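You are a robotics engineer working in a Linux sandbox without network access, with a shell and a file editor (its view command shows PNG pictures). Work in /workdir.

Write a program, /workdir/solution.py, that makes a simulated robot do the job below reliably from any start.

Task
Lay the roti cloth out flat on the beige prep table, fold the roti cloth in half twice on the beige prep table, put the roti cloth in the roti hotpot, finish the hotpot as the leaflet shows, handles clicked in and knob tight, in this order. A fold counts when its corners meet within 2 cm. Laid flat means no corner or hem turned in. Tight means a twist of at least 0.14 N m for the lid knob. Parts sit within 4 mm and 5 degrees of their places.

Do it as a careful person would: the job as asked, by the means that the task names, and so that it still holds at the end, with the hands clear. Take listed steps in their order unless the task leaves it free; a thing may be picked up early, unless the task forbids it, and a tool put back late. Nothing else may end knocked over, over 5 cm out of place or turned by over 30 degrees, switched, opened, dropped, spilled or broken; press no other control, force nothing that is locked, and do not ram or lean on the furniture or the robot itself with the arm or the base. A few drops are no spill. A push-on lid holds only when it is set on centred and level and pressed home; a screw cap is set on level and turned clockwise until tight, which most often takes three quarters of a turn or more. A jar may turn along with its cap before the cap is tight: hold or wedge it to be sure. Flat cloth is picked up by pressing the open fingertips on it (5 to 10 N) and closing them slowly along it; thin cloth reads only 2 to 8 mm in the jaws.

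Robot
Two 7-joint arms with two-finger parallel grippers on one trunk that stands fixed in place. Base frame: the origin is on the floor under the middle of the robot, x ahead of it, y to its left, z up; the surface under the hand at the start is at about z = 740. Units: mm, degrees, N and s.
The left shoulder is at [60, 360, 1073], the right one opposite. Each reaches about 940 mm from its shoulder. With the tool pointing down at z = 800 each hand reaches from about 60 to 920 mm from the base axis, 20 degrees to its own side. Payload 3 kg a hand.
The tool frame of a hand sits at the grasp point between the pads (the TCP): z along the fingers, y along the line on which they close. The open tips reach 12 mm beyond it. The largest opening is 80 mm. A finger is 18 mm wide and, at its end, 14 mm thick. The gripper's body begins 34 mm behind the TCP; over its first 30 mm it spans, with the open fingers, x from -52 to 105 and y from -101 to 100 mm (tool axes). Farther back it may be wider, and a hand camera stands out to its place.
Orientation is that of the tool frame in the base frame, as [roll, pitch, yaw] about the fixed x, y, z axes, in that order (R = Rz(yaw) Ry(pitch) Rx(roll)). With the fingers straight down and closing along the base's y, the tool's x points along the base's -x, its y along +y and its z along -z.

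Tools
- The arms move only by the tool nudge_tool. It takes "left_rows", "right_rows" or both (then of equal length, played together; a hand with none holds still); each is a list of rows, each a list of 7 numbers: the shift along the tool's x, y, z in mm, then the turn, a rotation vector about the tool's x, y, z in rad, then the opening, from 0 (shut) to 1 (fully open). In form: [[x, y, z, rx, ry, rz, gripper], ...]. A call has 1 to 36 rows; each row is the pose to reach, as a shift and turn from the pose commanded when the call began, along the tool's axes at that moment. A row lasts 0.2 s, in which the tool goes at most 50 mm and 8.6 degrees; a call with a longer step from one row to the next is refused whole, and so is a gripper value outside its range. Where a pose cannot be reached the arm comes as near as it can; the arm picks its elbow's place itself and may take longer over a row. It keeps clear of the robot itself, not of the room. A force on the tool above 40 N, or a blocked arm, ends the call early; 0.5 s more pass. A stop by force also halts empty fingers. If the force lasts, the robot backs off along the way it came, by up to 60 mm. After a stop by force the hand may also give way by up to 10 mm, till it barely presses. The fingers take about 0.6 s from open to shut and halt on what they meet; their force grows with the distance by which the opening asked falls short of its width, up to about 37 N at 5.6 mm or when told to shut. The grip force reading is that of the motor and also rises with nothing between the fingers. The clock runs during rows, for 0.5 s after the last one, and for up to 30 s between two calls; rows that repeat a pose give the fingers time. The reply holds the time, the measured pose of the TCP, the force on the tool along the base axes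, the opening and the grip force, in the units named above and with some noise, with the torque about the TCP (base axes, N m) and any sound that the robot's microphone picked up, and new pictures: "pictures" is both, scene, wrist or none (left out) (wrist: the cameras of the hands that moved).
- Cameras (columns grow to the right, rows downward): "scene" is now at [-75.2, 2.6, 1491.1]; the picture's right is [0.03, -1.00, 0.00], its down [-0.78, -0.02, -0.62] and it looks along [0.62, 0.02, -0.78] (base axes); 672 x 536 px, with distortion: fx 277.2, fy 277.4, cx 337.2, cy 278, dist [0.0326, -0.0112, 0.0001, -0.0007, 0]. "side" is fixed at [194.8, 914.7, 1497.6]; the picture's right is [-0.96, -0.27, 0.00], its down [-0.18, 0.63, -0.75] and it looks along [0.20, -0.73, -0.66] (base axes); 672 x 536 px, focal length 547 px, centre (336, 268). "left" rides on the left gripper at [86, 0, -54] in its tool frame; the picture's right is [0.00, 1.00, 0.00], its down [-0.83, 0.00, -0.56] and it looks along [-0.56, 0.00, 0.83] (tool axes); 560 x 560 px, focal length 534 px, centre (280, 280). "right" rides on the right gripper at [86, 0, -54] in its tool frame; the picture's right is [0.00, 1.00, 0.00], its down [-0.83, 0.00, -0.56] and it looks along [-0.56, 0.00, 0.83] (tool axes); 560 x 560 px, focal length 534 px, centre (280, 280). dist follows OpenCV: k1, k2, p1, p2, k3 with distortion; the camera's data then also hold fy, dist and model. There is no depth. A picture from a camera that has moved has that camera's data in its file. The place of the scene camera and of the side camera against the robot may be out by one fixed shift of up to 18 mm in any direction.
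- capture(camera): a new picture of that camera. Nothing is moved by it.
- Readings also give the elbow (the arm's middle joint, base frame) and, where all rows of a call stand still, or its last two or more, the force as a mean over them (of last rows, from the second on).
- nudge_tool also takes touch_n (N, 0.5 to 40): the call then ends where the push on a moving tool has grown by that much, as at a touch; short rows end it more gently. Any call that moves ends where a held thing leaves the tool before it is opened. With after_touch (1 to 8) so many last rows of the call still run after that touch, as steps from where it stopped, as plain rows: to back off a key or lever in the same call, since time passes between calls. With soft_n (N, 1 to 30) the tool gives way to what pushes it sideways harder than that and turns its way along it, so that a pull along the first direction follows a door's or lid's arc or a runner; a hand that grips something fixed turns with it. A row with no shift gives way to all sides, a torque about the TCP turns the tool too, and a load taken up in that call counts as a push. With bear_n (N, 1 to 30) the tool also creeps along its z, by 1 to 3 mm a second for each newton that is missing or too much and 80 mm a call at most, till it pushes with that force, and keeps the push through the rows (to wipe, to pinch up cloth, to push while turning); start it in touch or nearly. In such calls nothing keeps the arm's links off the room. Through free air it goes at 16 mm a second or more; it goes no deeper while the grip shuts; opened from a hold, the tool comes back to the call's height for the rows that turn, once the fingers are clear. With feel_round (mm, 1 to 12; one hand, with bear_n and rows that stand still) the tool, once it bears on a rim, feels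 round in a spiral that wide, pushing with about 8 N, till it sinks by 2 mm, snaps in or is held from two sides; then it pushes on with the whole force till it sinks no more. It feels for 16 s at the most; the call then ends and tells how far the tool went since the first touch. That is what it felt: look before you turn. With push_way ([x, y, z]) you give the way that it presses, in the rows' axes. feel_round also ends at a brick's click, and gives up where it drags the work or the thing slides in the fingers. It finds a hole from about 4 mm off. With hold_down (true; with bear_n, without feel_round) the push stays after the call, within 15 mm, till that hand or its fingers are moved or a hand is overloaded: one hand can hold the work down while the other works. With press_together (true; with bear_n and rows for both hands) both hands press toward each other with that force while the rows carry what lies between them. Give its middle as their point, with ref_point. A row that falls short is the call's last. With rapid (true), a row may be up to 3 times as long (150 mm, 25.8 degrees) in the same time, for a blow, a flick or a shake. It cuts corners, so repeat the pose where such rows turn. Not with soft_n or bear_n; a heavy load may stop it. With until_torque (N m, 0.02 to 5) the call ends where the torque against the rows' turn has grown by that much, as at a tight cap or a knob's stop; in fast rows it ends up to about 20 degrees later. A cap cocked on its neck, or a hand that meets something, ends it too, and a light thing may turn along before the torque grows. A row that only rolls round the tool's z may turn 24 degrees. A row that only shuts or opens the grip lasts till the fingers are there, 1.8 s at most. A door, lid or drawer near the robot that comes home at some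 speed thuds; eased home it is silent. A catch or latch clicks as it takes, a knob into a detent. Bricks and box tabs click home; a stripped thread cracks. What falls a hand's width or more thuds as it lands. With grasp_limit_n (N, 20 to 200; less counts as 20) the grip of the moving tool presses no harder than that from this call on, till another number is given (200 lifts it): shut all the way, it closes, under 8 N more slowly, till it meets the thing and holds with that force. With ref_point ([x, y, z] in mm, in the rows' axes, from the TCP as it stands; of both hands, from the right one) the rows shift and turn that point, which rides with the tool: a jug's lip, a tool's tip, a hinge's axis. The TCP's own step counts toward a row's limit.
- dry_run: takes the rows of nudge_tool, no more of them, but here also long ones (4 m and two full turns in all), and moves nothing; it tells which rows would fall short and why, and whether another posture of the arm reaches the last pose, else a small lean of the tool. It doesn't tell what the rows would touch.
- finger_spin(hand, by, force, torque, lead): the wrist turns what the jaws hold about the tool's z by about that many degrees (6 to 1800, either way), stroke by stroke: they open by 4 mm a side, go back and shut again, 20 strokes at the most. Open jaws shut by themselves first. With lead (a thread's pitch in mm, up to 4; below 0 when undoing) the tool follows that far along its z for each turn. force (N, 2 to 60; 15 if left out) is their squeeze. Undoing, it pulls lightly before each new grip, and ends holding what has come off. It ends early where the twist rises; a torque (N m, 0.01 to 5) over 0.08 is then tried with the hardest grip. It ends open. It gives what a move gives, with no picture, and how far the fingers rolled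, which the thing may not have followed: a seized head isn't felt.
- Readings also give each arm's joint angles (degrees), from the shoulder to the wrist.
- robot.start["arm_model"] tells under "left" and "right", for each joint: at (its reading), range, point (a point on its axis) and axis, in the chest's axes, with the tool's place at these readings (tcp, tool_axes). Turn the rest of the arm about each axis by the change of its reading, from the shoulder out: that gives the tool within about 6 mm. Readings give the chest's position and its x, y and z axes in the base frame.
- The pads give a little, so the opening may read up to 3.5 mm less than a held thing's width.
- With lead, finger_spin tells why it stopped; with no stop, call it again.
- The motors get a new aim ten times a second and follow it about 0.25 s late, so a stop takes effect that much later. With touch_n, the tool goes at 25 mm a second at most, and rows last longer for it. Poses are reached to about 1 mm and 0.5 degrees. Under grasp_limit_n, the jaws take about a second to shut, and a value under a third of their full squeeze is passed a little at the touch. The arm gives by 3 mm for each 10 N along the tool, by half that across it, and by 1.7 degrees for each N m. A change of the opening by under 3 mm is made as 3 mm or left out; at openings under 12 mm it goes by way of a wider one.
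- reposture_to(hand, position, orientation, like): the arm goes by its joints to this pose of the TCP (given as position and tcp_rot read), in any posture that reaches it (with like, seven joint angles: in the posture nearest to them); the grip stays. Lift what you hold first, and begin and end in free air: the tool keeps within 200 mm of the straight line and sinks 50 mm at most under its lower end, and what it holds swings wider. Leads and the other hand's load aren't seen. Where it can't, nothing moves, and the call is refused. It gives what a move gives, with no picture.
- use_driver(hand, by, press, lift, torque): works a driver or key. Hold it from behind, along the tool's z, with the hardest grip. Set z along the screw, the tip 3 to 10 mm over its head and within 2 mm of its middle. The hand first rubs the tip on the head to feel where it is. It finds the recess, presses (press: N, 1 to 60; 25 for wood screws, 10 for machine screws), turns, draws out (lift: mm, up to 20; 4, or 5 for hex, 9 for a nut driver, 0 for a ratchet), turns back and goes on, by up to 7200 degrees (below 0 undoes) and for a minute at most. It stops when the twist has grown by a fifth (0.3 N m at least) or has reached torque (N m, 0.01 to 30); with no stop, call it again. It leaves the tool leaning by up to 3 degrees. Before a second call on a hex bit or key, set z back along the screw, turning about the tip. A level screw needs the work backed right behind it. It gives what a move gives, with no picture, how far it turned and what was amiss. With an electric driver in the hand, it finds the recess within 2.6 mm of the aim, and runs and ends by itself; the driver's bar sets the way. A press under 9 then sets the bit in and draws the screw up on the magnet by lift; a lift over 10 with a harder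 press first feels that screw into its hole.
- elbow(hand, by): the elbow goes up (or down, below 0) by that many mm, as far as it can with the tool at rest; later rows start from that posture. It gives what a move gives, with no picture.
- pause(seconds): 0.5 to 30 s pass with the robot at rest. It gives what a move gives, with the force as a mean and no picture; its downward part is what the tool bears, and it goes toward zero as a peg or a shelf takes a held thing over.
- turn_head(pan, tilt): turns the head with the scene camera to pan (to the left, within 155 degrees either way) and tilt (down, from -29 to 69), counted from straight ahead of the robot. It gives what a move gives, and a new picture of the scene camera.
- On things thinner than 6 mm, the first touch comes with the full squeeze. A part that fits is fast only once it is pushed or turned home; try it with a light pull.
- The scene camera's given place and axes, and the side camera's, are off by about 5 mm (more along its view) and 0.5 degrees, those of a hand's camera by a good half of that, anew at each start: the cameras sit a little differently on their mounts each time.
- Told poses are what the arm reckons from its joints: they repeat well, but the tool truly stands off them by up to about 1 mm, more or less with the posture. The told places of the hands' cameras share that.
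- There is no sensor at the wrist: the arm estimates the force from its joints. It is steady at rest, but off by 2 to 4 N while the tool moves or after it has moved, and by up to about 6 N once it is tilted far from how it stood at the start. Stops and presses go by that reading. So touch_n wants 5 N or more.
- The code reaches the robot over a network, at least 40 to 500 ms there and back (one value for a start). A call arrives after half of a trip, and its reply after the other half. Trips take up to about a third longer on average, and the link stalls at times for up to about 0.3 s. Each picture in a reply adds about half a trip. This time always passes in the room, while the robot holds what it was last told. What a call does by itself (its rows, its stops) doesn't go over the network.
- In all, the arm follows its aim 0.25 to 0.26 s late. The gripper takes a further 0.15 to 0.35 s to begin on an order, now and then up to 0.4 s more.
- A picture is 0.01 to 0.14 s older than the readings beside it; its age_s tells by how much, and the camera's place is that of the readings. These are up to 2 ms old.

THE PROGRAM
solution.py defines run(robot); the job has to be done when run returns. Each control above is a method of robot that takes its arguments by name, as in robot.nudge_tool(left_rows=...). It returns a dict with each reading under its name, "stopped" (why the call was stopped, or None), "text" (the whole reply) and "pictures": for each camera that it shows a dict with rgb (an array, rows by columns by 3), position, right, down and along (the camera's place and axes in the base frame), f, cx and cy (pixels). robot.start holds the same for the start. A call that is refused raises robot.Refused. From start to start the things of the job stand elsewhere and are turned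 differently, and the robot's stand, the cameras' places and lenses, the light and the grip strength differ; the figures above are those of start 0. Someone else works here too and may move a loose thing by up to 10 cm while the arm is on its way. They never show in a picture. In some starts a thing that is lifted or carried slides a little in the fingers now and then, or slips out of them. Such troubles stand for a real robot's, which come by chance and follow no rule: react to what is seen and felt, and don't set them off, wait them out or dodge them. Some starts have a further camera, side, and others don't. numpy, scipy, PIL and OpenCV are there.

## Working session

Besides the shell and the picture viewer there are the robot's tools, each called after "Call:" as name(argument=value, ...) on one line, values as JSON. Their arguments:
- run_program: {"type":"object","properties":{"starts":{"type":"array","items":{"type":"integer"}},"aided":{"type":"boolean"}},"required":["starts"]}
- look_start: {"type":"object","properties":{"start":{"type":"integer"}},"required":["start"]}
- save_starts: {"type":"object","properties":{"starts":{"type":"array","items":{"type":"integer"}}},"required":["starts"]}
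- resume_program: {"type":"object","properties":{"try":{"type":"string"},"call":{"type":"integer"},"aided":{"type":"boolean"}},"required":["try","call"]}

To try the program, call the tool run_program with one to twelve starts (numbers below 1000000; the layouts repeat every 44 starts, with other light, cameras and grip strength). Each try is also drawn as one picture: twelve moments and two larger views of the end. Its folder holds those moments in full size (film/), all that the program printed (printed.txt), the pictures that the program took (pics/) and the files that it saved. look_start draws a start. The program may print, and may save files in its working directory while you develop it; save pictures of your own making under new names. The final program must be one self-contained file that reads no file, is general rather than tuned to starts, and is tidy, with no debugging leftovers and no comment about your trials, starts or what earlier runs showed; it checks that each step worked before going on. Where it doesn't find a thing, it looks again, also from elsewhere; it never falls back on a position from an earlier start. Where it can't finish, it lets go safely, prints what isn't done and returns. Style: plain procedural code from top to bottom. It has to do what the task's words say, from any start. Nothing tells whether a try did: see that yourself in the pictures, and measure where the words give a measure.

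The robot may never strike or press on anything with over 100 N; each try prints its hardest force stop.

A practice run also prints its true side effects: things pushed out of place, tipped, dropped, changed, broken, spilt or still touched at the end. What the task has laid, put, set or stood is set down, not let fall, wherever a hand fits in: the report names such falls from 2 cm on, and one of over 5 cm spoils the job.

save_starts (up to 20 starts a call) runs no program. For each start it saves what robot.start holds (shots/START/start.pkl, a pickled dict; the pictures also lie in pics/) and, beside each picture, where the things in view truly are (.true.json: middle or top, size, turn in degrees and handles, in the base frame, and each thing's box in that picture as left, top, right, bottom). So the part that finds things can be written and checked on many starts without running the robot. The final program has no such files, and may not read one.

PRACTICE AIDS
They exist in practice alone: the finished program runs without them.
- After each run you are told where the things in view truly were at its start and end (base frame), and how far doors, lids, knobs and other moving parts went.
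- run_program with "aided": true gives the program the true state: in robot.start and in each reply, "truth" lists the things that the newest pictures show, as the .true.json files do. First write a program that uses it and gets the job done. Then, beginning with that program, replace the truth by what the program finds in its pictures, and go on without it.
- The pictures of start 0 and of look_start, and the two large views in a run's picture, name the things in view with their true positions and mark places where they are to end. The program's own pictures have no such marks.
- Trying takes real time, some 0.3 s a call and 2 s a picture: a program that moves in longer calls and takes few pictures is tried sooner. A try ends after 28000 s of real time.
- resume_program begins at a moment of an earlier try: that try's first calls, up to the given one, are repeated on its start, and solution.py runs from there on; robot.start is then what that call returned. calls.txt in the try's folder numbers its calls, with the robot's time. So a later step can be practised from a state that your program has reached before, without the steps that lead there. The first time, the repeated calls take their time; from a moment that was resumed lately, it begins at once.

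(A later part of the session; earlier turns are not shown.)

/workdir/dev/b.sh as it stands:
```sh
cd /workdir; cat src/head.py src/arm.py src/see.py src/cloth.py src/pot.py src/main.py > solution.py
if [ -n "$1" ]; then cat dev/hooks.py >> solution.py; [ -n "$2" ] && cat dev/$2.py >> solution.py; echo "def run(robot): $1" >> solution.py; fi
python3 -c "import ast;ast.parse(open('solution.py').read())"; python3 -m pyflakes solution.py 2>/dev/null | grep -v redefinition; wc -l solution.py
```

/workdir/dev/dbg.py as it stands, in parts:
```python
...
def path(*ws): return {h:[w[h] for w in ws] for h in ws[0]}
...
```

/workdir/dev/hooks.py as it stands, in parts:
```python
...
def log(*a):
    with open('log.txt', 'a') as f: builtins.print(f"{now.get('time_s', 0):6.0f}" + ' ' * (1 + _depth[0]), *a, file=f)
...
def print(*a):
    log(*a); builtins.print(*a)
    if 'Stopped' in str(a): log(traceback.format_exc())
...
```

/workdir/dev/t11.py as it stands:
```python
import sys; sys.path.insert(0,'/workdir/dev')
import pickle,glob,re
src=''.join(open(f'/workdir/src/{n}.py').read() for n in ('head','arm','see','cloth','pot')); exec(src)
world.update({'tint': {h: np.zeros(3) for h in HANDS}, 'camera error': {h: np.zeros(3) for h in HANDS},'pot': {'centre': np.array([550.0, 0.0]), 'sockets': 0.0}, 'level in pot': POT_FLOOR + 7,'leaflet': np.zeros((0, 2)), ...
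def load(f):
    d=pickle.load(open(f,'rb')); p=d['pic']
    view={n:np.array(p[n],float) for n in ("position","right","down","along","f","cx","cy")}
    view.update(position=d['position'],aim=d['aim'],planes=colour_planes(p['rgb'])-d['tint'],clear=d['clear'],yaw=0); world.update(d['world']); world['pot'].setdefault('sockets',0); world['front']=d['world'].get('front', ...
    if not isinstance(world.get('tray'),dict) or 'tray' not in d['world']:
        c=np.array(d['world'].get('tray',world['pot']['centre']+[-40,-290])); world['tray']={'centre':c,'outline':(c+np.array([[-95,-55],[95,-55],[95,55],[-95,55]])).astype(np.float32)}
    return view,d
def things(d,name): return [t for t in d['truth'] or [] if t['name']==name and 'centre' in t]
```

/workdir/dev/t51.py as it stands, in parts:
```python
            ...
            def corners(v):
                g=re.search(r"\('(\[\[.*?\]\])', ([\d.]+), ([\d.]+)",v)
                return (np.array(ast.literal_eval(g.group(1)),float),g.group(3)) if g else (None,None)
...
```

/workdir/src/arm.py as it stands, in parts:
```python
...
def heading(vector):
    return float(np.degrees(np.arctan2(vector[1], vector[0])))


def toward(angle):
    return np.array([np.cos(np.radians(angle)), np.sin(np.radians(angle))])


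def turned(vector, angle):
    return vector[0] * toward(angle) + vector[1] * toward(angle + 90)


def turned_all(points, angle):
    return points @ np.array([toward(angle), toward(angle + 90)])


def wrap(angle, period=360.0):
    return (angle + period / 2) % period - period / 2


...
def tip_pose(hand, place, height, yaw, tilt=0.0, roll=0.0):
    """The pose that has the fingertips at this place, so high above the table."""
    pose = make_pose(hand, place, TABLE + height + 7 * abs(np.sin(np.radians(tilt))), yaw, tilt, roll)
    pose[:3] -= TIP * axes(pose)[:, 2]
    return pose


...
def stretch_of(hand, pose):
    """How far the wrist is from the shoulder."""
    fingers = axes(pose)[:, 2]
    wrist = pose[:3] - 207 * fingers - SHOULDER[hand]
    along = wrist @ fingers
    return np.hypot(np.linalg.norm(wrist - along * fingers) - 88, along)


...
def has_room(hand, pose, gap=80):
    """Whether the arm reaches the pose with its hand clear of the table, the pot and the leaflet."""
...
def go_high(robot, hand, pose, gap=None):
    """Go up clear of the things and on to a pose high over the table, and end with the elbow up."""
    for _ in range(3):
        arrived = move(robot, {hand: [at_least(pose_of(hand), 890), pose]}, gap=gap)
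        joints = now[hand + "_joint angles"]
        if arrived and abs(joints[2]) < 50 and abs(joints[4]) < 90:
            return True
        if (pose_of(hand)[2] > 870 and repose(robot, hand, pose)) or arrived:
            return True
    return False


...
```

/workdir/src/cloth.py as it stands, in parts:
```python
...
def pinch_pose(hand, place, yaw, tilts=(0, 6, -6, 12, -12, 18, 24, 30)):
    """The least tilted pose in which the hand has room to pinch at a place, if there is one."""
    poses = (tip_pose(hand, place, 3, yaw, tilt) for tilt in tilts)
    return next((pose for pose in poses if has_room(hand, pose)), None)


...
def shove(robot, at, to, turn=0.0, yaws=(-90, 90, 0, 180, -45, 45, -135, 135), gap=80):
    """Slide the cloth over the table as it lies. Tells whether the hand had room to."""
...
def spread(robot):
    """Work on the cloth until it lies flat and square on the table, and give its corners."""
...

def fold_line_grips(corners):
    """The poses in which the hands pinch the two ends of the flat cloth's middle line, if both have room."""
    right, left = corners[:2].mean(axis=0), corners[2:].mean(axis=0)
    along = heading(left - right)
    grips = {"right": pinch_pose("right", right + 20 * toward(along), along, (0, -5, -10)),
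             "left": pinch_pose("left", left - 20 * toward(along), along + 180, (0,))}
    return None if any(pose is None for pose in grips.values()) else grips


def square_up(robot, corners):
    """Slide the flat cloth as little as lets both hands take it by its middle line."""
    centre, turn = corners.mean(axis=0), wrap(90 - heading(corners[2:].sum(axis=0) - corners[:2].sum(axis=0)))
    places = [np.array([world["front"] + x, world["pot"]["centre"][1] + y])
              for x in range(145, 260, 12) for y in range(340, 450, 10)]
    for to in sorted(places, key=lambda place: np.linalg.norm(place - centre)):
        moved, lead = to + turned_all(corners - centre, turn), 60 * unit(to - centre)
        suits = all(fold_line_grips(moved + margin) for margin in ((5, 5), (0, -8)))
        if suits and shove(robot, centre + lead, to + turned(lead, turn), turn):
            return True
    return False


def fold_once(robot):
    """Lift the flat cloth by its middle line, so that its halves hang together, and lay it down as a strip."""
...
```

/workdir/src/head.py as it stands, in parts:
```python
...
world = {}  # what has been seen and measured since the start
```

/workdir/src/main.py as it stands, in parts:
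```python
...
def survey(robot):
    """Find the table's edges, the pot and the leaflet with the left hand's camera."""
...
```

Call:
run_program(starts=[40,41,42,43,264,266,268,271,274,277,280,283], aided=false)

```text
start 40: the program ran to its end; ended at 703 s after 275 calls; force stops 0; side effects: none; picture: runs/106_start40/film.png
truly, at the start (base frame, mm): roti cloth middle [513.0, 222.0, 755.0], its own corners [[420.0, 244.0, 741.0], [519.0, 272.0, 741.0], [656.0, 261.0, 741.0], [503.0, 156.0, 741.0]], 36% lying open; beige prep table top [745.0, -80.0, 740.0], turned -90.0 degrees; roti hotpot top [566.0, -25.0, 752.0], turned -124.0 degrees; roti hotpot middle [566.0, -25.0, 775.0], turned -124.0 degrees; hotpot lid middle [563.0, -586.0, 758.0], turned -83.0 degrees; lid knob middle [492.0, -304.0, 758.0], turned -87.0 degrees; hotpot handle middle [540.0, -301.0, 778.0], turned -87.0 degrees; hotpot handle middle [604.0, -298.0, 778.0], turned -87.0 degrees; handle tray middle [552.0, -301.0, 750.0], turned -87.0 degrees; hotpot leaflet middle [889.0, 104.0, 873.0], turned -91.0 degrees
truly, at the end (base frame, mm): roti cloth middle [563.0, -13.0, 755.0], its own corners [[509.0, 62.0, 753.0], [500.0, 49.0, 754.0], [501.0, 56.0, 754.0], [506.0, 57.0, 753.0]], 27% lying open; beige prep table top [745.0, -80.0, 740.0], turned -90.0 degrees; roti hotpot top [567.0, -25.0, 752.0], turned -123.0 degrees; roti hotpot middle [567.0, -25.0, 775.0], turned -123.0 degrees; hotpot lid middle [567.0, -23.0, 821.0], turned -7.0 degrees; lid knob middle [567.0, -23.0, 845.0], turned -12.0 degrees; hotpot handle middle [691.0, -107.0, 813.0], turned -124.0 degrees; hotpot handle middle [442.0, 57.0, 813.0], turned -124.0 degrees;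 handle tray middle [552.0, -301.0, 750.0], turned -87.0 degrees
The cloth lies folded in the hotpot, and the hotpot is finished.

start 41: the program ran to its end; ended at 1385 s after 533 calls; force stops 0; side effects: none; picture: runs/106_start41/film.png
truly, at the start (base frame, mm): roti cloth middle [552.0, 130.0, 752.0], its own corners [[455.0, 141.0, 741.0], [541.0, 192.0, 741.0], [704.0, 192.0, 741.0], [588.0, 19.0, 741.0]], 45% lying open; beige prep table top [695.0, -180.0, 740.0], turned -90.0 degrees; roti hotpot top [487.0, -86.0, 752.0], turned -120.0 degrees; roti hotpot middle [487.0, -86.0, 775.0], turned -120.0 degrees; hotpot lid middle [528.0, -689.0, 758.0], turned 123.0 degrees; lid knob middle [447.0, -383.0, 758.0], turned -90.0 degrees; hotpot handle middle [495.0, -383.0, 778.0], turned -90.0 degrees; hotpot handle middle [559.0, -383.0, 778.0], turned -90.0 degrees; handle tray middle [507.0, -383.0, 750.0], turned -90.0 degrees; hotpot leaflet middle [861.0, -41.0, 873.0], turned -100.0 degrees
truly, at the end (base frame, mm): roti cloth middle [489.0, -88.0, 755.0], its own corners [[426.0, -28.0, 759.0], [425.0, -20.0, 757.0], [426.0, -20.0, 756.0], [431.0, -20.0, 753.0]], 27% lying open; beige prep table top [695.0, -180.0, 740.0], turned -90.0 degrees; roti hotpot top [491.0, -85.0, 752.0], turned -121.0 degrees; roti hotpot middle [491.0, -85.0, 775.0], turned -121.0 degrees; hotpot lid middle [493.0, -85.0, 821.0], turned -175.0 degrees; lid knob middle [493.0, -85.0, 845.0], turned -28.0 degrees; hotpot handle middle [619.0, -161.0, 813.0], turned -121.0 degrees; hotpot handle middle [363.0, -9.0, 813.0], turned -121.0 degrees; handle tray middle [507.0, -383.0, 750.0], turned -90.0 degrees
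The cloth lies folded in the hotpot, and the hotpot is finished.

start 42: the program ran to its end; ended at 763 s after 301 calls; force stops 0; side effects: none; picture: runs/106_start42/film.png
truly, at the start (base frame, mm): roti cloth middle [436.0, 166.0, 752.0], its own corners [[340.0, 157.0, 741.0], [421.0, 201.0, 741.0], [559.0, 228.0, 741.0], [527.0, 111.0, 741.0]], 28% lying open; beige prep table top [645.0, -130.0, 740.0], turned -90.0 degrees; roti hotpot top [504.0, -70.0, 752.0], turned 161.0 degrees; roti hotpot middle [504.0, -70.0, 775.0], turned 161.0 degrees; hotpot lid middle [427.0, -630.0, 758.0], turned -18.0 degrees; lid knob middle [347.0, -355.0, 758.0], turned -86.0 degrees; hotpot handle middle [395.0, -352.0, 778.0], turned -86.0 degrees; hotpot handle middle [459.0, -348.0, 778.0], turned -86.0 degrees; hotpot leaflet middle [807.0, 59.0, 873.0], turned -93.0 degrees; handle tray middle [407.0, -351.0, 750.0], turned -86.0 degrees
truly, at the end (base frame, mm): roti cloth middle [505.0, -61.0, 754.0], its own corners [[444.0, 11.0, 754.0], [448.0, 9.0, 753.0], [443.0, 0.0, 756.0], [443.0, 5.0, 754.0]], 27% lying open; roti hotpot top [507.0, -60.0, 752.0], turned 160.0 degrees; roti hotpot middle [507.0, -60.0, 775.0], turned 160.0 degrees; hotpot lid middle [507.0, -58.0, 821.0], turned 59.0 degrees; lid knob middle [507.0, -58.0, 845.0], turned 82.0 degrees; hotpot handle middle [455.0, -199.0, 813.0], turned 159.0 degrees; hotpot handle middle [559.0, 80.0, 813.0], turned -20.0 degrees; handle tray middle [407.0, -351.0, 750.0], turned -86.0 degrees
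The cloth lies folded in the hotpot, and the hotpot is finished.

start 43: the program ran to its end; ended at 598 s after 260 calls; force stops 0; side effects: none; picture: runs/106_start43/film.png
truly, at the start (base frame, mm): roti cloth middle [459.0, 73.0, 751.0], its own corners [[369.0, 55.0, 741.0], [434.0, 141.0, 741.0], [561.0, 172.0, 741.0], [559.0, 29.0, 747.0]], 34% lying open; beige prep table top [695.0, -230.0, 740.0], turned -90.0 degrees; roti hotpot top [554.0, -170.0, 752.0], turned -167.0 degrees; roti hotpot middle [554.0, -170.0, 775.0], turned -167.0 degrees; hotpot lid middle [504.0, -780.0, 758.0], turned 24.0 degrees; lid knob middle [439.0, -460.0, 758.0], turned -87.0 degrees; hotpot handle middle [487.0, -457.0, 778.0], turned -87.0 degrees; hotpot handle middle [551.0, -453.0, 778.0], turned -87.0 degrees; handle tray middle [499.0, -456.0, 750.0], turned -87.0 degrees; hotpot leaflet middle [864.0, -15.0, 873.0], turned -85.0 degrees
truly, at the end (base frame, mm): roti cloth middle [552.0, -176.0, 754.0], its own corners [[487.0, -109.0, 754.0], [489.0, -107.0, 754.0], [494.0, -107.0, 753.0], [491.0, -114.0, 755.0]], 27% lying open; beige prep table top [695.0, -230.0, 740.0], turned -90.0 degrees; roti hotpot top [553.0, -169.0, 752.0], turned -169.0 degrees; roti hotpot middle [553.0, -169.0, 775.0], turned -169.0 degrees; hotpot lid middle [554.0, -167.0, 821.0], turned 91.0 degrees; lid knob middle [554.0, -167.0, 845.0], turned -19.0 degrees; hotpot handle middle [582.0, -315.0, 813.0], turned -169.0 degrees; hotpot handle middle [524.0, -22.0, 813.0], turned -168.0 degrees; handle tray middle [499.0, -456.0, 750.0], turned -87.0 degrees
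The cloth lies folded in the hotpot, and the hotpot is finished.

start 264: the program ran to its end; ended at 1021 s after 444 calls; force stops 0; side effects: none; picture: runs/106_start264/film.png
truly, at the start (base frame, mm): roti cloth middle [502.0, 112.0, 754.0], its own corners [[405.0, 108.0, 741.0], [485.0, 157.0, 741.0], [635.0, 146.0, 741.0], [540.0, 54.0, 803.0]], 29% lying open; beige prep table top [645.0, -180.0, 740.0], turned -90.0 degrees; roti hotpot top [487.0, -90.0, 752.0], turned 168.0 degrees; roti hotpot middle [487.0, -90.0, 775.0], turned 168.0 degrees; hotpot lid middle [488.0, -652.0, 758.0], turned 89.0 degrees; lid knob middle [350.0, -384.0, 758.0], turned -96.0 degrees; hotpot handle middle [398.0, -389.0, 778.0], turned -96.0 degrees; hotpot handle middle [462.0, -395.0, 778.0], turned -96.0 degrees; handle tray middle [410.0, -390.0, 750.0], turned -96.0 degrees; hotpot leaflet middle [807.0, -46.0, 873.0], turned -92.0 degrees
truly, at the end (base frame, mm): roti cloth middle [483.0, -87.0, 755.0], its own corners [[417.0, -28.0, 755.0], [423.0, -20.0, 753.0], [419.0, -21.0, 753.0], [421.0, -23.0, 754.0]], 27% lying open; beige prep table top [645.0, -180.0, 740.0], turned -90.0 degrees; roti hotpot top [487.0, -89.0, 752.0], turned 167.0 degrees; roti hotpot middle [487.0, -89.0, 775.0], turned 167.0 degrees; hotpot lid middle [488.0, -87.0, 821.0], turned 160.0 degrees; lid knob middle [488.0, -87.0, 845.0], turned 64.0 degrees; hotpot handle middle [453.0, -234.0, 813.0], turned 167.0 degrees; hotpot handle middle [521.0, 56.0, 813.0], turned -13.0 degrees; handle tray middle [410.0, -390.0, 750.0], turned -96.0 degrees
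The cloth lies folded in the hotpot, and the hotpot is finished.

start 266: the program ran to its end; ended at 598 s after 234 calls; force stops 0; side effects: none; picture: runs/106_start266/film.png
truly, at the start (base frame, mm): roti cloth middle [456.0, 64.0, 763.0], its own corners [[363.0, 93.0, 741.0], [482.0, 95.0, 741.0], [580.0, 89.0, 741.0], [436.0, -8.0, 798.0]], 29% lying open; beige prep table top [645.0, -180.0, 740.0], turned -90.0 degrees; roti hotpot top [499.0, -133.0, 752.0], turned -164.0 degrees; roti hotpot middle [499.0, -133.0, 775.0], turned -164.0 degrees; hotpot lid middle [427.0, -714.0, 758.0], turned 55.0 degrees; lid knob middle [385.0, -400.0, 758.0], turned -90.0 degrees; hotpot handle middle [433.0, -400.0, 778.0], turned -90.0 degrees; hotpot handle middle [497.0, -400.0, 778.0], turned -90.0 degrees; handle tray middle [445.0, -400.0, 750.0], turned -90.0 degrees; hotpot leaflet middle [811.0, -5.0, 873.0], turned -87.0 degrees
truly, at the end (base frame, mm): roti cloth middle [499.0, -130.0, 755.0], its own corners [[444.0, -69.0, 757.0], [440.0, -61.0, 758.0], [437.0, -58.0, 754.0], [442.0, -61.0, 753.0]], 27% lying open; roti hotpot top [502.0, -134.0, 752.0], turned -168.0 degrees; roti hotpot middle [502.0, -134.0, 775.0], turned -168.0 degrees; hotpot lid middle [503.0, -135.0, 821.0], turned 104.0 degrees; lid knob middle [503.0, -135.0, 845.0], turned -21.0 degrees; hotpot handle middle [470.0, 12.0, 813.0], turned -168.0 degrees; hotpot handle middle [533.0, -280.0, 813.0], turned -169.0 degrees; handle tray middle [445.0, -400.0, 750.0], turned -90.0 degrees
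The cloth lies folded in the hotpot, and the hotpot is finished.

start 268: the program ran to its end; ended at 584 s after 254 calls; force stops 0; side effects: none; picture: runs/106_start268/film.png
truly, at the start (base frame, mm): roti cloth middle [416.0, 126.0, 751.0], its own corners [[334.0, 155.0, 741.0], [404.0, 191.0, 741.0], [571.0, 117.0, 741.0], [396.0, 52.0, 741.0]], 37% lying open; beige prep table top [645.0, -180.0, 740.0], turned -90.0 degrees; roti hotpot top [454.0, -100.0, 752.0], turned 91.0 degrees; roti hotpot middle [454.0, -100.0, 775.0], turned 91.0 degrees; hotpot lid middle [473.0, -692.0, 758.0], turned 85.0 degrees; lid knob middle [384.0, -369.0, 758.0], turned -72.0 degrees; hotpot handle middle [430.0, -354.0, 778.0], turned -72.0 degrees; hotpot handle middle [491.0, -335.0, 778.0], turned -72.0 degrees; handle tray middle [442.0, -351.0, 750.0], turned -72.0 degrees; hotpot leaflet middle [803.0, -31.0, 873.0], turned -76.0 degrees
truly, at the end (base frame, mm): roti cloth middle [451.0, -99.0, 754.0], its own corners [[387.0, -40.0, 758.0], [386.0, -33.0, 758.0], [388.0, -32.0, 754.0], [392.0, -35.0, 753.0]], 26% lying open; beige prep table top [645.0, -180.0, 740.0], turned -90.0 degrees; roti hotpot top [455.0, -99.0, 752.0], turned 92.0 degrees; roti hotpot middle [455.0, -99.0, 775.0], turned 92.0 degrees; hotpot lid middle [457.0, -98.0, 821.0], turned 148.0 degrees; lid knob middle [457.0, -98.0, 845.0], turned 81.0 degrees; hotpot handle middle [604.0, -95.0, 813.0], turned -88.0 degrees; hotpot handle middle [306.0, -103.0, 813.0], turned -89.0 degrees; handle tray middle [442.0, -351.0, 750.0], turned -72.0 degrees
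The cloth lies folded in the hotpot, and the hotpot is finished.

start 271: the program ran to its end; ended at 617 s after 268 calls; force stops 0; side effects: none; picture: runs/106_start271/film.png
truly, at the start (base frame, mm): roti cloth middle [613.0, 219.0, 751.0], its own corners [[511.0, 190.0, 741.0], [590.0, 274.0, 741.0], [706.0, 339.0, 741.0], [706.0, 157.0, 741.0]], 36% lying open; beige prep table top [745.0, -80.0, 740.0], turned -90.0 degrees; roti hotpot top [547.0, -14.0, 752.0], turned -6.0 degrees; roti hotpot middle [547.0, -14.0, 775.0], turned -6.0 degrees; hotpot lid middle [605.0, -573.0, 758.0], turned 43.0 degrees; lid knob middle [469.0, -280.0, 758.0], turned -89.0 degrees; hotpot handle middle [517.0, -279.0, 778.0], turned -89.0 degrees; hotpot handle middle [581.0, -278.0, 778.0], turned -89.0 degrees; handle tray middle [529.0, -279.0, 750.0], turned -89.0 degrees; hotpot leaflet middle [853.0, 91.0, 873.0], turned -98.0 degrees
truly, at the end (base frame, mm): roti cloth middle [544.0, -18.0, 755.0], its own corners [[482.0, 51.0, 754.0], [480.0, 49.0, 753.0], [485.0, 51.0, 753.0], [485.0, 43.0, 755.0]], 27% lying open; beige prep table top [745.0, -80.0, 740.0], turned -90.0 degrees; roti hotpot top [548.0, -10.0, 752.0], turned -7.0 degrees; roti hotpot middle [548.0, -10.0, 775.0], turned -7.0 degrees; hotpot lid middle [549.0, -9.0, 821.0], turned 152.0 degrees; lid knob middle [549.0, -9.0, 845.0], turned -26.0 degrees; hotpot handle middle [566.0, 138.0, 813.0], turned -7.0 degrees; hotpot handle middle [530.0, -158.0, 813.0], turned 173.0 degrees; handle tray middle [529.0, -279.0, 750.0], turned -89.0 degrees
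The cloth lies folded in the hotpot, and the hotpot is finished.

start 274: the program ran to its end; ended at 677 s after 274 calls; force stops 0; side effects: none; picture: runs/106_start274/film.png
truly, at the start (base frame, mm): roti cloth middle [548.0, 149.0, 754.0], its own corners [[430.0, 142.0, 741.0], [539.0, 191.0, 741.0], [687.0, 211.0, 741.0], [540.0, 94.0, 741.0]], 36% lying open; beige prep table top [695.0, -130.0, 740.0], turned -90.0 degrees; roti hotpot top [540.0, -53.0, 752.0], turned -99.0 degrees; roti hotpot middle [540.0, -53.0, 775.0], turned -99.0 degrees; hotpot lid middle [486.0, -624.0, 758.0], turned 178.0 degrees; lid knob middle [412.0, -356.0, 758.0], turned -87.0 degrees; hotpot handle middle [460.0, -353.0, 778.0], turned -87.0 degrees; hotpot handle middle [523.0, -350.0, 778.0], turned -87.0 degrees; handle tray middle [472.0, -352.0, 750.0], turned -87.0 degrees
truly, at the end (base frame, mm): roti cloth middle [540.0, -55.0, 755.0], its own corners [[482.0, 16.0, 753.0], [478.0, 3.0, 755.0], [478.0, 13.0, 754.0], [479.0, 12.0, 753.0]], 27% lying open; beige prep table top [695.0, -130.0, 740.0], turned -90.0 degrees; roti hotpot top [542.0, -52.0, 752.0], turned -99.0 degrees; roti hotpot middle [542.0, -52.0, 775.0], turned -99.0 degrees; hotpot lid middle [542.0, -50.0, 821.0], turned -110.0 degrees; lid knob middle [542.0, -50.0, 845.0], turned -15.0 degrees; hotpot handle middle [394.0, -30.0, 813.0], turned -98.0 degrees; hotpot handle middle [689.0, -74.0, 813.0], turned -99.0 degrees; handle tray middle [472.0, -352.0, 750.0], turned -87.0 degrees
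The cloth lies folded in the hotpot, and the hotpot is finished.

start 277: the program ran to its end; ended at 713 s after 258 calls; force stops 0; side effects: none; picture: runs/106_start277/film.png
truly, at the start (base frame, mm): roti cloth middle [597.0, 242.0, 757.0], its own corners [[490.0, 256.0, 741.0], [597.0, 293.0, 741.0], [724.0, 276.0, 741.0], [570.0, 204.0, 741.0]], 32% lying open; beige prep table top [745.0, -80.0, 740.0], turned -90.0 degrees; roti hotpot top [525.0, 4.0, 752.0], turned -156.0 degrees; roti hotpot middle [525.0, 4.0, 775.0], turned -156.0 degrees; hotpot lid middle [570.0, -635.0, 758.0], turned 163.0 degrees; lid knob middle [493.0, -287.0, 758.0], turned -89.0 degrees; hotpot handle middle [541.0, -286.0, 778.0], turned -89.0 degrees; hotpot handle middle [605.0, -285.0, 778.0], turned -89.0 degrees; handle tray middle [553.0, -286.0, 750.0], turned -89.0 degrees
truly, at the end (base frame, mm): roti cloth middle [522.0, 4.0, 754.0], its own corners [[458.0, 64.0, 756.0], [459.0, 73.0, 756.0], [458.0, 73.0, 754.0], [463.0, 70.0, 753.0]], 26% lying open; beige prep table top [745.0, -80.0, 740.0], turned -90.0 degrees; roti hotpot top [524.0, 6.0, 752.0], turned -157.0 degrees; roti hotpot middle [524.0, 6.0, 775.0], turned -157.0 degrees; hotpot lid middle [526.0, 7.0, 821.0], turned -131.0 degrees; lid knob middle [526.0, 7.0, 845.0], turned -23.0 degrees; hotpot handle middle [466.0, 143.0, 813.0], turned -157.0 degrees; hotpot handle middle [582.0, -131.0, 813.0], turned -157.0 degrees; handle tray middle [553.0, -286.0, 750.0], turned -89.0 degrees
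The cloth lies folded in the hotpot, and the hotpot is finished.

start 280: the program ran to its end; ended at 199 s after 75 calls; force stops 0; side effects: none; picture: runs/106_start280/film.png
truly, at the start (base frame, mm): roti cloth middle [696.0, 238.0, 755.0], its own corners [[586.0, 252.0, 741.0], [688.0, 285.0, 741.0], [826.0, 284.0, 741.0], [729.0, 120.0, 741.0]], 35% lying open; beige prep table top [795.0, -80.0, 740.0], turned -90.0 degrees; roti hotpot top [617.0, 20.0, 752.0], turned 145.0 degrees; roti hotpot middle [617.0, 20.0, 775.0], turned 145.0 degrees; hotpot lid middle [625.0, -593.0, 758.0], turned -160.0 degrees; lid knob middle [536.0, -298.0, 758.0], turned -90.0 degrees; hotpot handle middle [584.0, -298.0, 778.0], turned -90.0 degrees; hotpot handle middle [648.0, -298.0, 778.0], turned -90.0 degrees; handle tray middle [596.0, -298.0, 750.0], turned -90.0 degrees; hotpot leaflet middle [930.0, 85.0, 873.0], turned -91.0 degrees
truly, at the end (base frame, mm): roti cloth middle [602.0, 499.0, 741.0], its own corners [[412.0, 525.0, 741.0], [623.0, 692.0, 741.0], [793.0, 476.0, 741.0], [574.0, 313.0, 741.0]], 100% lying open; beige prep table top [795.0, -80.0, 740.0], turned -90.0 degrees; roti hotpot top [617.0, 20.0, 752.0], turned 145.0 degrees; roti hotpot middle [617.0, 20.0, 775.0], turned 145.0 degrees; hotpot lid middle [625.0, -593.0, 758.0], turned -160.0 degrees; lid knob middle [536.0, -298.0, 758.0], turned -90.0 degrees; hotpot handle middle [584.0, -298.0, 778.0], turned -90.0 degrees; hotpot handle middle [648.0, -298.0, 778.0], turned -90.0 degrees; handle tray middle [596.0, -298.0, 750.0], turned -90.0 degrees
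Stopped: the folds don't come out true. Not done: spread the cloth, fold it twice and put it in the hotpot; click the handles in; put the lid on; screw the knob tight.

start 283: the program ran to its end; ended at 649 s after 286 calls; force stops 0; side effects: none; picture: runs/106_start283/film.png
truly, at the start (base frame, mm): roti cloth middle [466.0, 204.0, 753.0], its own corners [[376.0, 195.0, 741.0], [443.0, 239.0, 741.0], [579.0, 278.0, 741.0], [559.0, 165.0, 757.0]], 28% lying open; beige prep table top [645.0, -130.0, 740.0], turned -90.0 degrees; roti hotpot top [434.0, -55.0, 752.0], turned -95.0 degrees; roti hotpot middle [434.0, -55.0, 775.0], turned -95.0 degrees; hotpot lid middle [457.0, -641.0, 758.0], turned -152.0 degrees; lid knob middle [369.0, -292.0, 758.0], turned -116.0 degrees; hotpot handle middle [412.0, -313.0, 778.0], turned -116.0 degrees; hotpot handle middle [469.0, -341.0, 778.0], turned -116.0 degrees; hotpot leaflet middle [809.0, 74.0, 873.0], turned -99.0 degrees; handle tray middle [423.0, -318.0, 750.0], turned -116.0 degrees
truly, at the end (base frame, mm): roti cloth middle [434.0, -59.0, 755.0], its own corners [[367.0, 5.0, 754.0], [367.0, 5.0, 753.0], [373.0, 6.0, 753.0], [372.0, -1.0, 755.0]], 27% lying open; beige prep table top [645.0, -130.0, 740.0], turned -90.0 degrees; roti hotpot top [436.0, -55.0, 752.0], turned -94.0 degrees; roti hotpot middle [436.0, -55.0, 775.0], turned -94.0 degrees; hotpot lid middle [437.0, -53.0, 821.0], turned -80.0 degrees; lid knob middle [437.0, -53.0, 845.0], turned 47.0 degrees; hotpot handle middle [288.0, -46.0, 813.0], turned -94.0 degrees; hotpot handle middle [585.0, -65.0, 813.0], turned -94.0 degrees; handle tray middle [423.0, -318.0, 750.0], turned -116.0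 degrees
The cloth lies folded in the hotpot, and the hotpot is finished.
```

View /workdir/runs/106_start280/film.png

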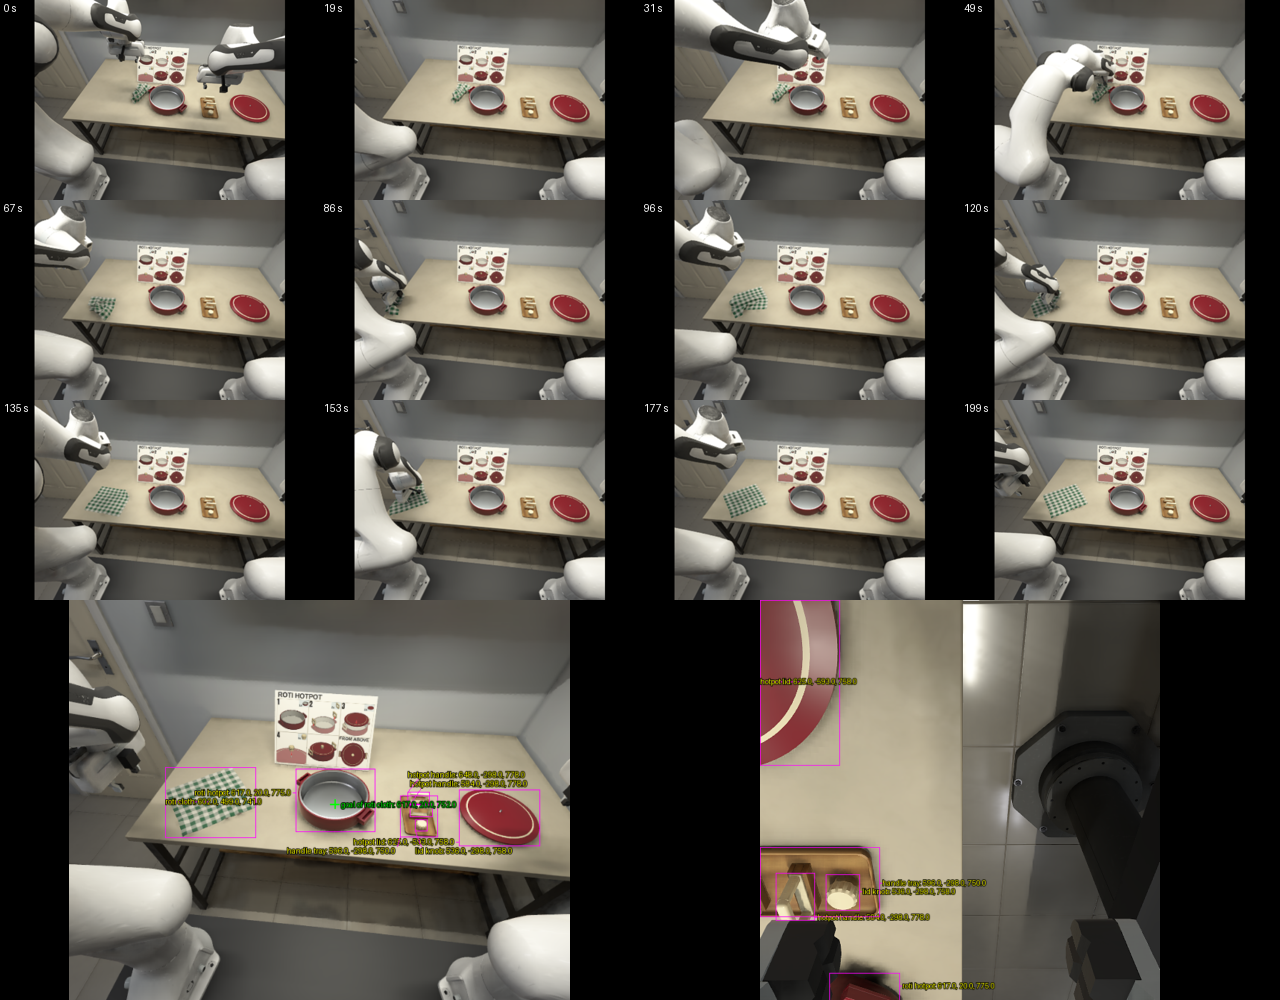

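```bash
cd /workdir; cp solution.py old/solution_106.py; cp -r src old/src_106; tail -42 runs/106_start280/calls.txt | cut -c1-150; ls runs/106_start280 runs/106_start280/pics | head -70 | tr '\n' ' '; ls -d runs/*_start16 runs/*_start60 runs/*_start104 runs/*_start236 2>/dev/null
```

```text
34 96.5 s capture
35 99.1 s nudge_tool
36 99.5 s capture
37 108.0 s nudge_tool
38 109.1 s nudge_tool
39 109.5 s capture
40 112.0 s nudge_tool
41 120.2 s nudge_tool
42 126.7 s nudge_tool
43 128.2 s nudge_tool
44 132.0 s nudge_tool
45 132.4 s capture
46 134.7 s nudge_tool
47 135.1 s capture
48 141.1 s nudge_tool
49 142.2 s nudge_tool
50 142.6 s capture
51 145.1 s nudge_tool
52 153.2 s nudge_tool
53 158.1 s nudge_tool
54 159.6 s nudge_tool
55 167.7 s nudge_tool
56 168.9 s nudge_tool
57 169.3 s capture
58 171.8 s nudge_tool
59 172.2 s capture
60 174.7 s nudge_tool
61 175.1 s capture
62 177.5 s nudge_tool
63 177.9 s capture
64 180.4 s nudge_tool
65 180.8 s capture
66 183.2 s nudge_tool
67 183.6 s capture
68 186.2 s nudge_tool
69 186.6 s capture
70 189.1 s nudge_tool
71 189.6 s capture
72 192.4 s nudge_tool
73 196.0 s nudge_tool
74 197.7 s nudge_tool
75 199.0 s nudge_tool
runs/106_start280: calls.txt film film.png pics printed.txt solution.py  runs/106_start280/pics: 000_left.json 000_left.png 000_right.json 000_right.png 000_scene.json 000_scene.png 000_side.json 000_side.png 004_left.json 004_left.png 006_left.json 006_left.png 009_left.json 009_left.png 012_left.json 012_left.png 015_left.json 015_left.png 017_left.json 017_left.png 020_left.json 020_left.png 022_left.json 022_left.png 026_left.json 026_left.png 033_left.json 033_left.png 037_left.json 037_left.png 045_left.json 045_left.png 048_left.json 048_left.png 052_left.json 052_left.png 060_left.json 060_left.png 063_left.json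 063_left.png 067_left.json 067_left.png 076_left.json 076_left.png 078_left.json 078_left.png 080_left.json 080_left.png 083_left.json 083_left.png 085_left.json 085_left.png 087_left.json 087_left.png 089_left.json 089_left.png 092_left.json 092_left.png runs/007_start16
runs/058_start16
runs/059_start16
runs/063_start16
runs/064_start16
runs/065_start16
runs/072_start16
runs/090_start16
runs/096_start60
runs/098_start104
runs/101_start236
```

```bash
cd /workdir && cat > dev/t59.py <<'E'
exec(open('/workdir/dev/t11.py').read())
import sys
calls=[]
def slide(robot,st,gap): calls.append(st)
def setup(front,left,pot,sock,leaf):
    world.update({'front':front,'left edge':left,'cloth':np.zeros(2)}); world['pot']={'centre':np.array(pot,float),'sockets':sock}
    world['leaflet']=np.array([[leaf[0]-73,leaf[1]+y] for y in range(-200,201,8)],float)
if __name__=='__main__':
    setup(395,720,[617,20],55,[930,85])
    C=np.array([[574,313],[793,476],[623,692],[412,525]],float)
    centre, turn = C.mean(axis=0), wrap(90 - heading(C[2:].sum(axis=0) - C[:2].sum(axis=0)))
    print(centre,turn,square_up(None,C))
    for y in range(340,450,10):
        row=''
        for x in range(133,260,12):
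            to=np.array([395+x,20+y]); moved=to+turned_all(C-centre,turn)
            row+=''.join('01'[bool(fold_line_grips(moved+m))] for m in ((0,0),(5,5),(0,-8)))+' '
        print(y,row)
    for y in range(350,420,10):
        p=tip_pose('right',[540,y-117],3,90,0); print(y,[ (round(stretch_of('right',tip_pose('right',[540,y-117],3,90,t))),int(has_room('right',tip_pose('right',[540,y-117],3,90,t)))) for t in (5,0,-5,-10,-15,-20)])
E
python3 dev/t59.py; for r in 090_start16 096_start60 098_start104; do grep -A3 'square_up' runs/$r/log.txt | head -8 | cut -c1-200;  grep -m2 'hotpot {' runs/$r/log.txt | cut -c1-150; done
```

```text
[600.5 501.5] -37.800766361632384 True
340 000 000 000 000 000 000 000 000 000 000 000 
350 000 000 000 000 000 000 000 000 000 000 000 
360 111 000 000 000 000 000 000 000 000 000 000 
370 111 111 100 000 000 000 000 000 000 000 000 
380 111 101 000 000 000 000 000 000 000 000 000 
390 001 000 000 000 000 000 000 000 000 000 000 
400 000 000 000 000 000 000 000 000 000 000 000 
410 000 000 000 000 000 000 000 000 000 000 000 
420 000 000 000 000 000 000 000 000 000 000 000 
430 000 000 000 000 000 000 000 000 000 000 000 
440 000 000 000 000 000 000 000 000 000 000 000 
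350 [(698, 0), (684, 0), (671, 0), (658, 0), (647, 0), (637, 0)]
360 [(706, 0), (692, 0), (678, 0), (666, 0), (655, 0), (645, 0)]
370 [(714, 0), (699, 0), (686, 0), (673, 0), (662, 0), (652, 0)]
380 [(722, 0), (707, 0), (694, 0), (681, 0), (670, 0), (659, 0)]
390 [(730, 0), (715, 0), (701, 0), (689, 1), (677, 1), (667, 0)]
400 [(738, 0), (723, 0), (709, 0), (696, 1), (685, 1), (674, 1)]
410 [(746, 0), (731, 0), (717, 0), (704, 0), (692, 1), (682, 1)]
    28   #6 hotpot {centre:[615.9,19.3] sockets:55.5 radius:129} ('err', '[-1.1,-0.7]', 145.0)
    59   #9 hotpot {centre:[596.8,3.5] sockets:55.8 radius:127.3} ('err', '[-0.2,0.5]', 145.0)
    30  #6 hotpot {centre:[616.4,17.8] sockets:55.8 radius:128.8} ('err', '[-0.6,-2.2]', 145.0)
    80   #15 hotpot {centre:[616.7,19.5] sockets:55.5 radius:127.5} ('err', '[-0.3,-0.5]', 145.0)
   183   square_up (call 71)
   183    -> False gaps 79.4 79.9
   183   -> False gaps 79.4 79.9
   183  fold_once (call 71)
--
   215   square_up (call 83)
   226    slide [571,443,-90] [550,330,-53] gap 80 
   226    -> True gaps 79.4 79.9
    29  #6 hotpot {centre:[616.8,19.5] sockets:55.5 radius:128} ('err', '[-0.2,-0.5]', 145.0)
   313   #31 hotpot {centre:[617,19.4] sockets:55.2 radius:127.4} ('err', '[-0,-0.6]', 145.0)
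```

```bash
cd /workdir && cat > dev/t60.py <<'E'
exec(open('/workdir/dev/t59.py').read().split("if __name__")[0])
def grips(corners, tilts):
    right, left = corners[:2].mean(axis=0), corners[2:].mean(axis=0)
    along = heading(left - right)
    return pinch_pose("right", right + 20 * toward(along), along, tilts) is not None and pinch_pose("left", left - 20 * toward(along), along + 180, (0,)) is not None
S=np.array([[-1,-1],[1,-1],[1,1],[-1,1]])*137.5
def count(tilts, xs=range(145,200,12), ys=range(340,450,10)):
    n=0
    for x in xs:
        for y in ys:
            moved=S+[world['front']+x,world['pot']['centre'][1]+y]
            n+=all(grips(moved+m,tilts) for m in ((5,5),(0,-8)))
    return n
for front,px,py in ((395,617,20),(395,600,25),(395,585,20),(395,640,40),(395,617,70),(395,570,70),(345,535,20),(345,535,100)):
    for sock in (0,55,90,125):
        setup(front,720,[px,py],sock,[px+313,py+65])
        print(front,px,py,sock,[count(tuple(range(0,-s-1,-5))) for s in (10,15,20,30,40)])
E
time python3 dev/t60.py; python3 - <<'E'
import glob,json
L={}
for f in glob.glob('/workdir/shots/*/pics/*scene*.true.json'):
    s=int(f.split('/')[3]); T=json.load(open(f)); T=T if isinstance(T,list) else T.get('things',T)
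    try:
        p=[t for t in T if t['name']=='roti hotpot' and 'centre' in t][0]; tb=[t for t in T if t['name']=='beige prep table'][0]
        L[s%44]=(p['centre'][:2],p['yaw'],(tb.get('centre') or tb.get('top'))[:2])
    except Exception as e: print(s,e)
print(len(L)); print(sorted(L.items(),key=lambda kv:-(kv[1][2][0]+kv[1][0][1]))[:8])
E
```

```text
395 617 20 0 [0, 1, 5, 8, 8]
395 617 20 55 [0, 1, 5, 8, 8]
395 617 20 90 [0, 1, 3, 4, 4]
395 617 20 125 [0, 0, 1, 3, 3]
395 600 25 0 [0, 1, 2, 6, 6]
395 600 25 55 [0, 1, 2, 6, 6]
395 600 25 90 [0, 0, 0, 0, 0]
395 600 25 125 [0, 0, 0, 1, 1]
395 585 20 0 [0, 0, 3, 6, 6]
395 585 20 55 [0, 0, 3, 6, 6]
395 585 20 90 [0, 0, 0, 0, 0]
395 585 20 125 [0, 0, 0, 2, 2]
395 640 40 0 [0, 0, 2, 4, 4]
395 640 40 55 [0, 0, 2, 4, 4]
395 640 40 90 [0, 0, 2, 4, 4]
395 640 40 125 [0, 0, 0, 0, 0]
395 617 70 0 [0, 0, 0, 0, 0]
395 617 70 55 [0, 0, 0, 0, 0]
395 617 70 90 [0, 0, 0, 0, 0]
395 617 70 125 [0, 0, 0, 0, 0]
395 570 70 0 [0, 0, 0, 0, 0]
395 570 70 55 [0, 0, 0, 0, 0]
395 570 70 90 [0, 0, 0, 0, 0]
395 570 70 125 [0, 0, 0, 0, 0]
345 535 20 0 [8, 13, 21, 26, 26]
345 535 20 55 [8, 13, 21, 26, 26]
345 535 20 90 [1, 3, 8, 12, 12]
345 535 20 125 [6, 11, 19, 24, 24]
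345 535 100 0 [0, 0, 0, 0, 0]
345 535 100 55 [0, 0, 0, 0, 0]
345 535 100 90 [0, 0, 0, 0, 0]
345 535 100 125 [0, 0, 0, 0, 0]
23 list index out of range
33 list index out of range
38
[(16, ([617.0, 20.0], 145.0, [795.0, -80.0])), (3, ([611.0, -30.0], -100.0, [795.0, -130.0])), (13, ([525.0, 4.0], -156.0, [745.0, -80.0])), (32, ([667.0, -51.0], -86.0, [795.0, -130.0])), (20, ([620.0, -54.0], 111.0, [795.0, -130.0])), (7, ([547.0, -14.0], -6.0, [745.0, -80.0])), (11, ([607.0, -68.0], -82.0, [795.0, -130.0])), (6, ([486.0, 68.0], 100.0, [645.0, -30.0]))]
real	0m22.340s
user	0m22.296s
sys	0m0.144s
```

```bash
cd /workdir && python3 - <<'E'
import sys
sys.path.insert(0,'/workdir/dev'); from ed import *
sub('cloth','''def fold_line_grips(corners):
    """The poses in which the hands pinch the two ends of the flat cloth's middle line, if both have room."""''','''def fold_line_grips(corners, steepest):
    """The poses in which the hands pinch the two ends of the flat cloth's middle line, if both have room.
    To reach across, the right hand may tilt up to the steepest angle."""''')
sub('cloth','''along, (0, -5, -10)),''','''along, range(0, -steepest - 1, -5)),''')
sub('cloth','''def square_up(robot, corners):''','''def square_up(robot, corners, steepest):''')
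sub('cloth','''fold_line_grips(moved + margin) for''','''fold_line_grips(moved + margin, steepest) for''')
sub('cloth','''        if suits and shove(robot, centre + lead, to + turned(lead, turn), turn):
            return True
    return False
''','''        if suits and shove(robot, centre + lead, to + turned(lead, turn), turn):
            return
''')
sub('cloth','''    for _ in range(3):
        corners = spread(robot)
        grips = fold_line_grips(corners)
        if grips or not square_up(robot, corners):
            break
    if not grips:
        return False
''','''    for steepest in (10, 10, 15, 20, 30, 30):
        corners = spread(robot)
        grips = fold_line_grips(corners, steepest)
        if grips:
            break
        square_up(robot, corners, steepest)
    else:
        return False
''')
E
cat > dev/x14.py <<'E'
_flg = fold_line_grips; _force = [None]
def fold_line_grips(corners, steepest):
    if _force[0] is None: return _flg(corners, steepest)
    right, left = corners[:2].mean(axis=0), corners[2:].mean(axis=0)
    along = heading(left - right)
    grips = {"right": pinch_pose("right", right + 20 * toward(along), along, (_force[0],)), "left": pinch_pose("left", left - 20 * toward(along), along + 180, (0,))}
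    return None if any(pose is None for pose in grips.values()) else grips
def first(robot):
    survey(robot)
    if not (world['front'] > 380 and world['pot']['centre'][1] > 5): _force[0] = -20 if world['front'] > 380 else -30
    log('forced', _force[0]); fold_once(robot)
E
sh dev/b.sh; python3 dev/lint.py; sh dev/b.sh "dev(robot, first)" x14
```

```text
1478 solution.py
unused top set()
long []
1570 solution.py
```

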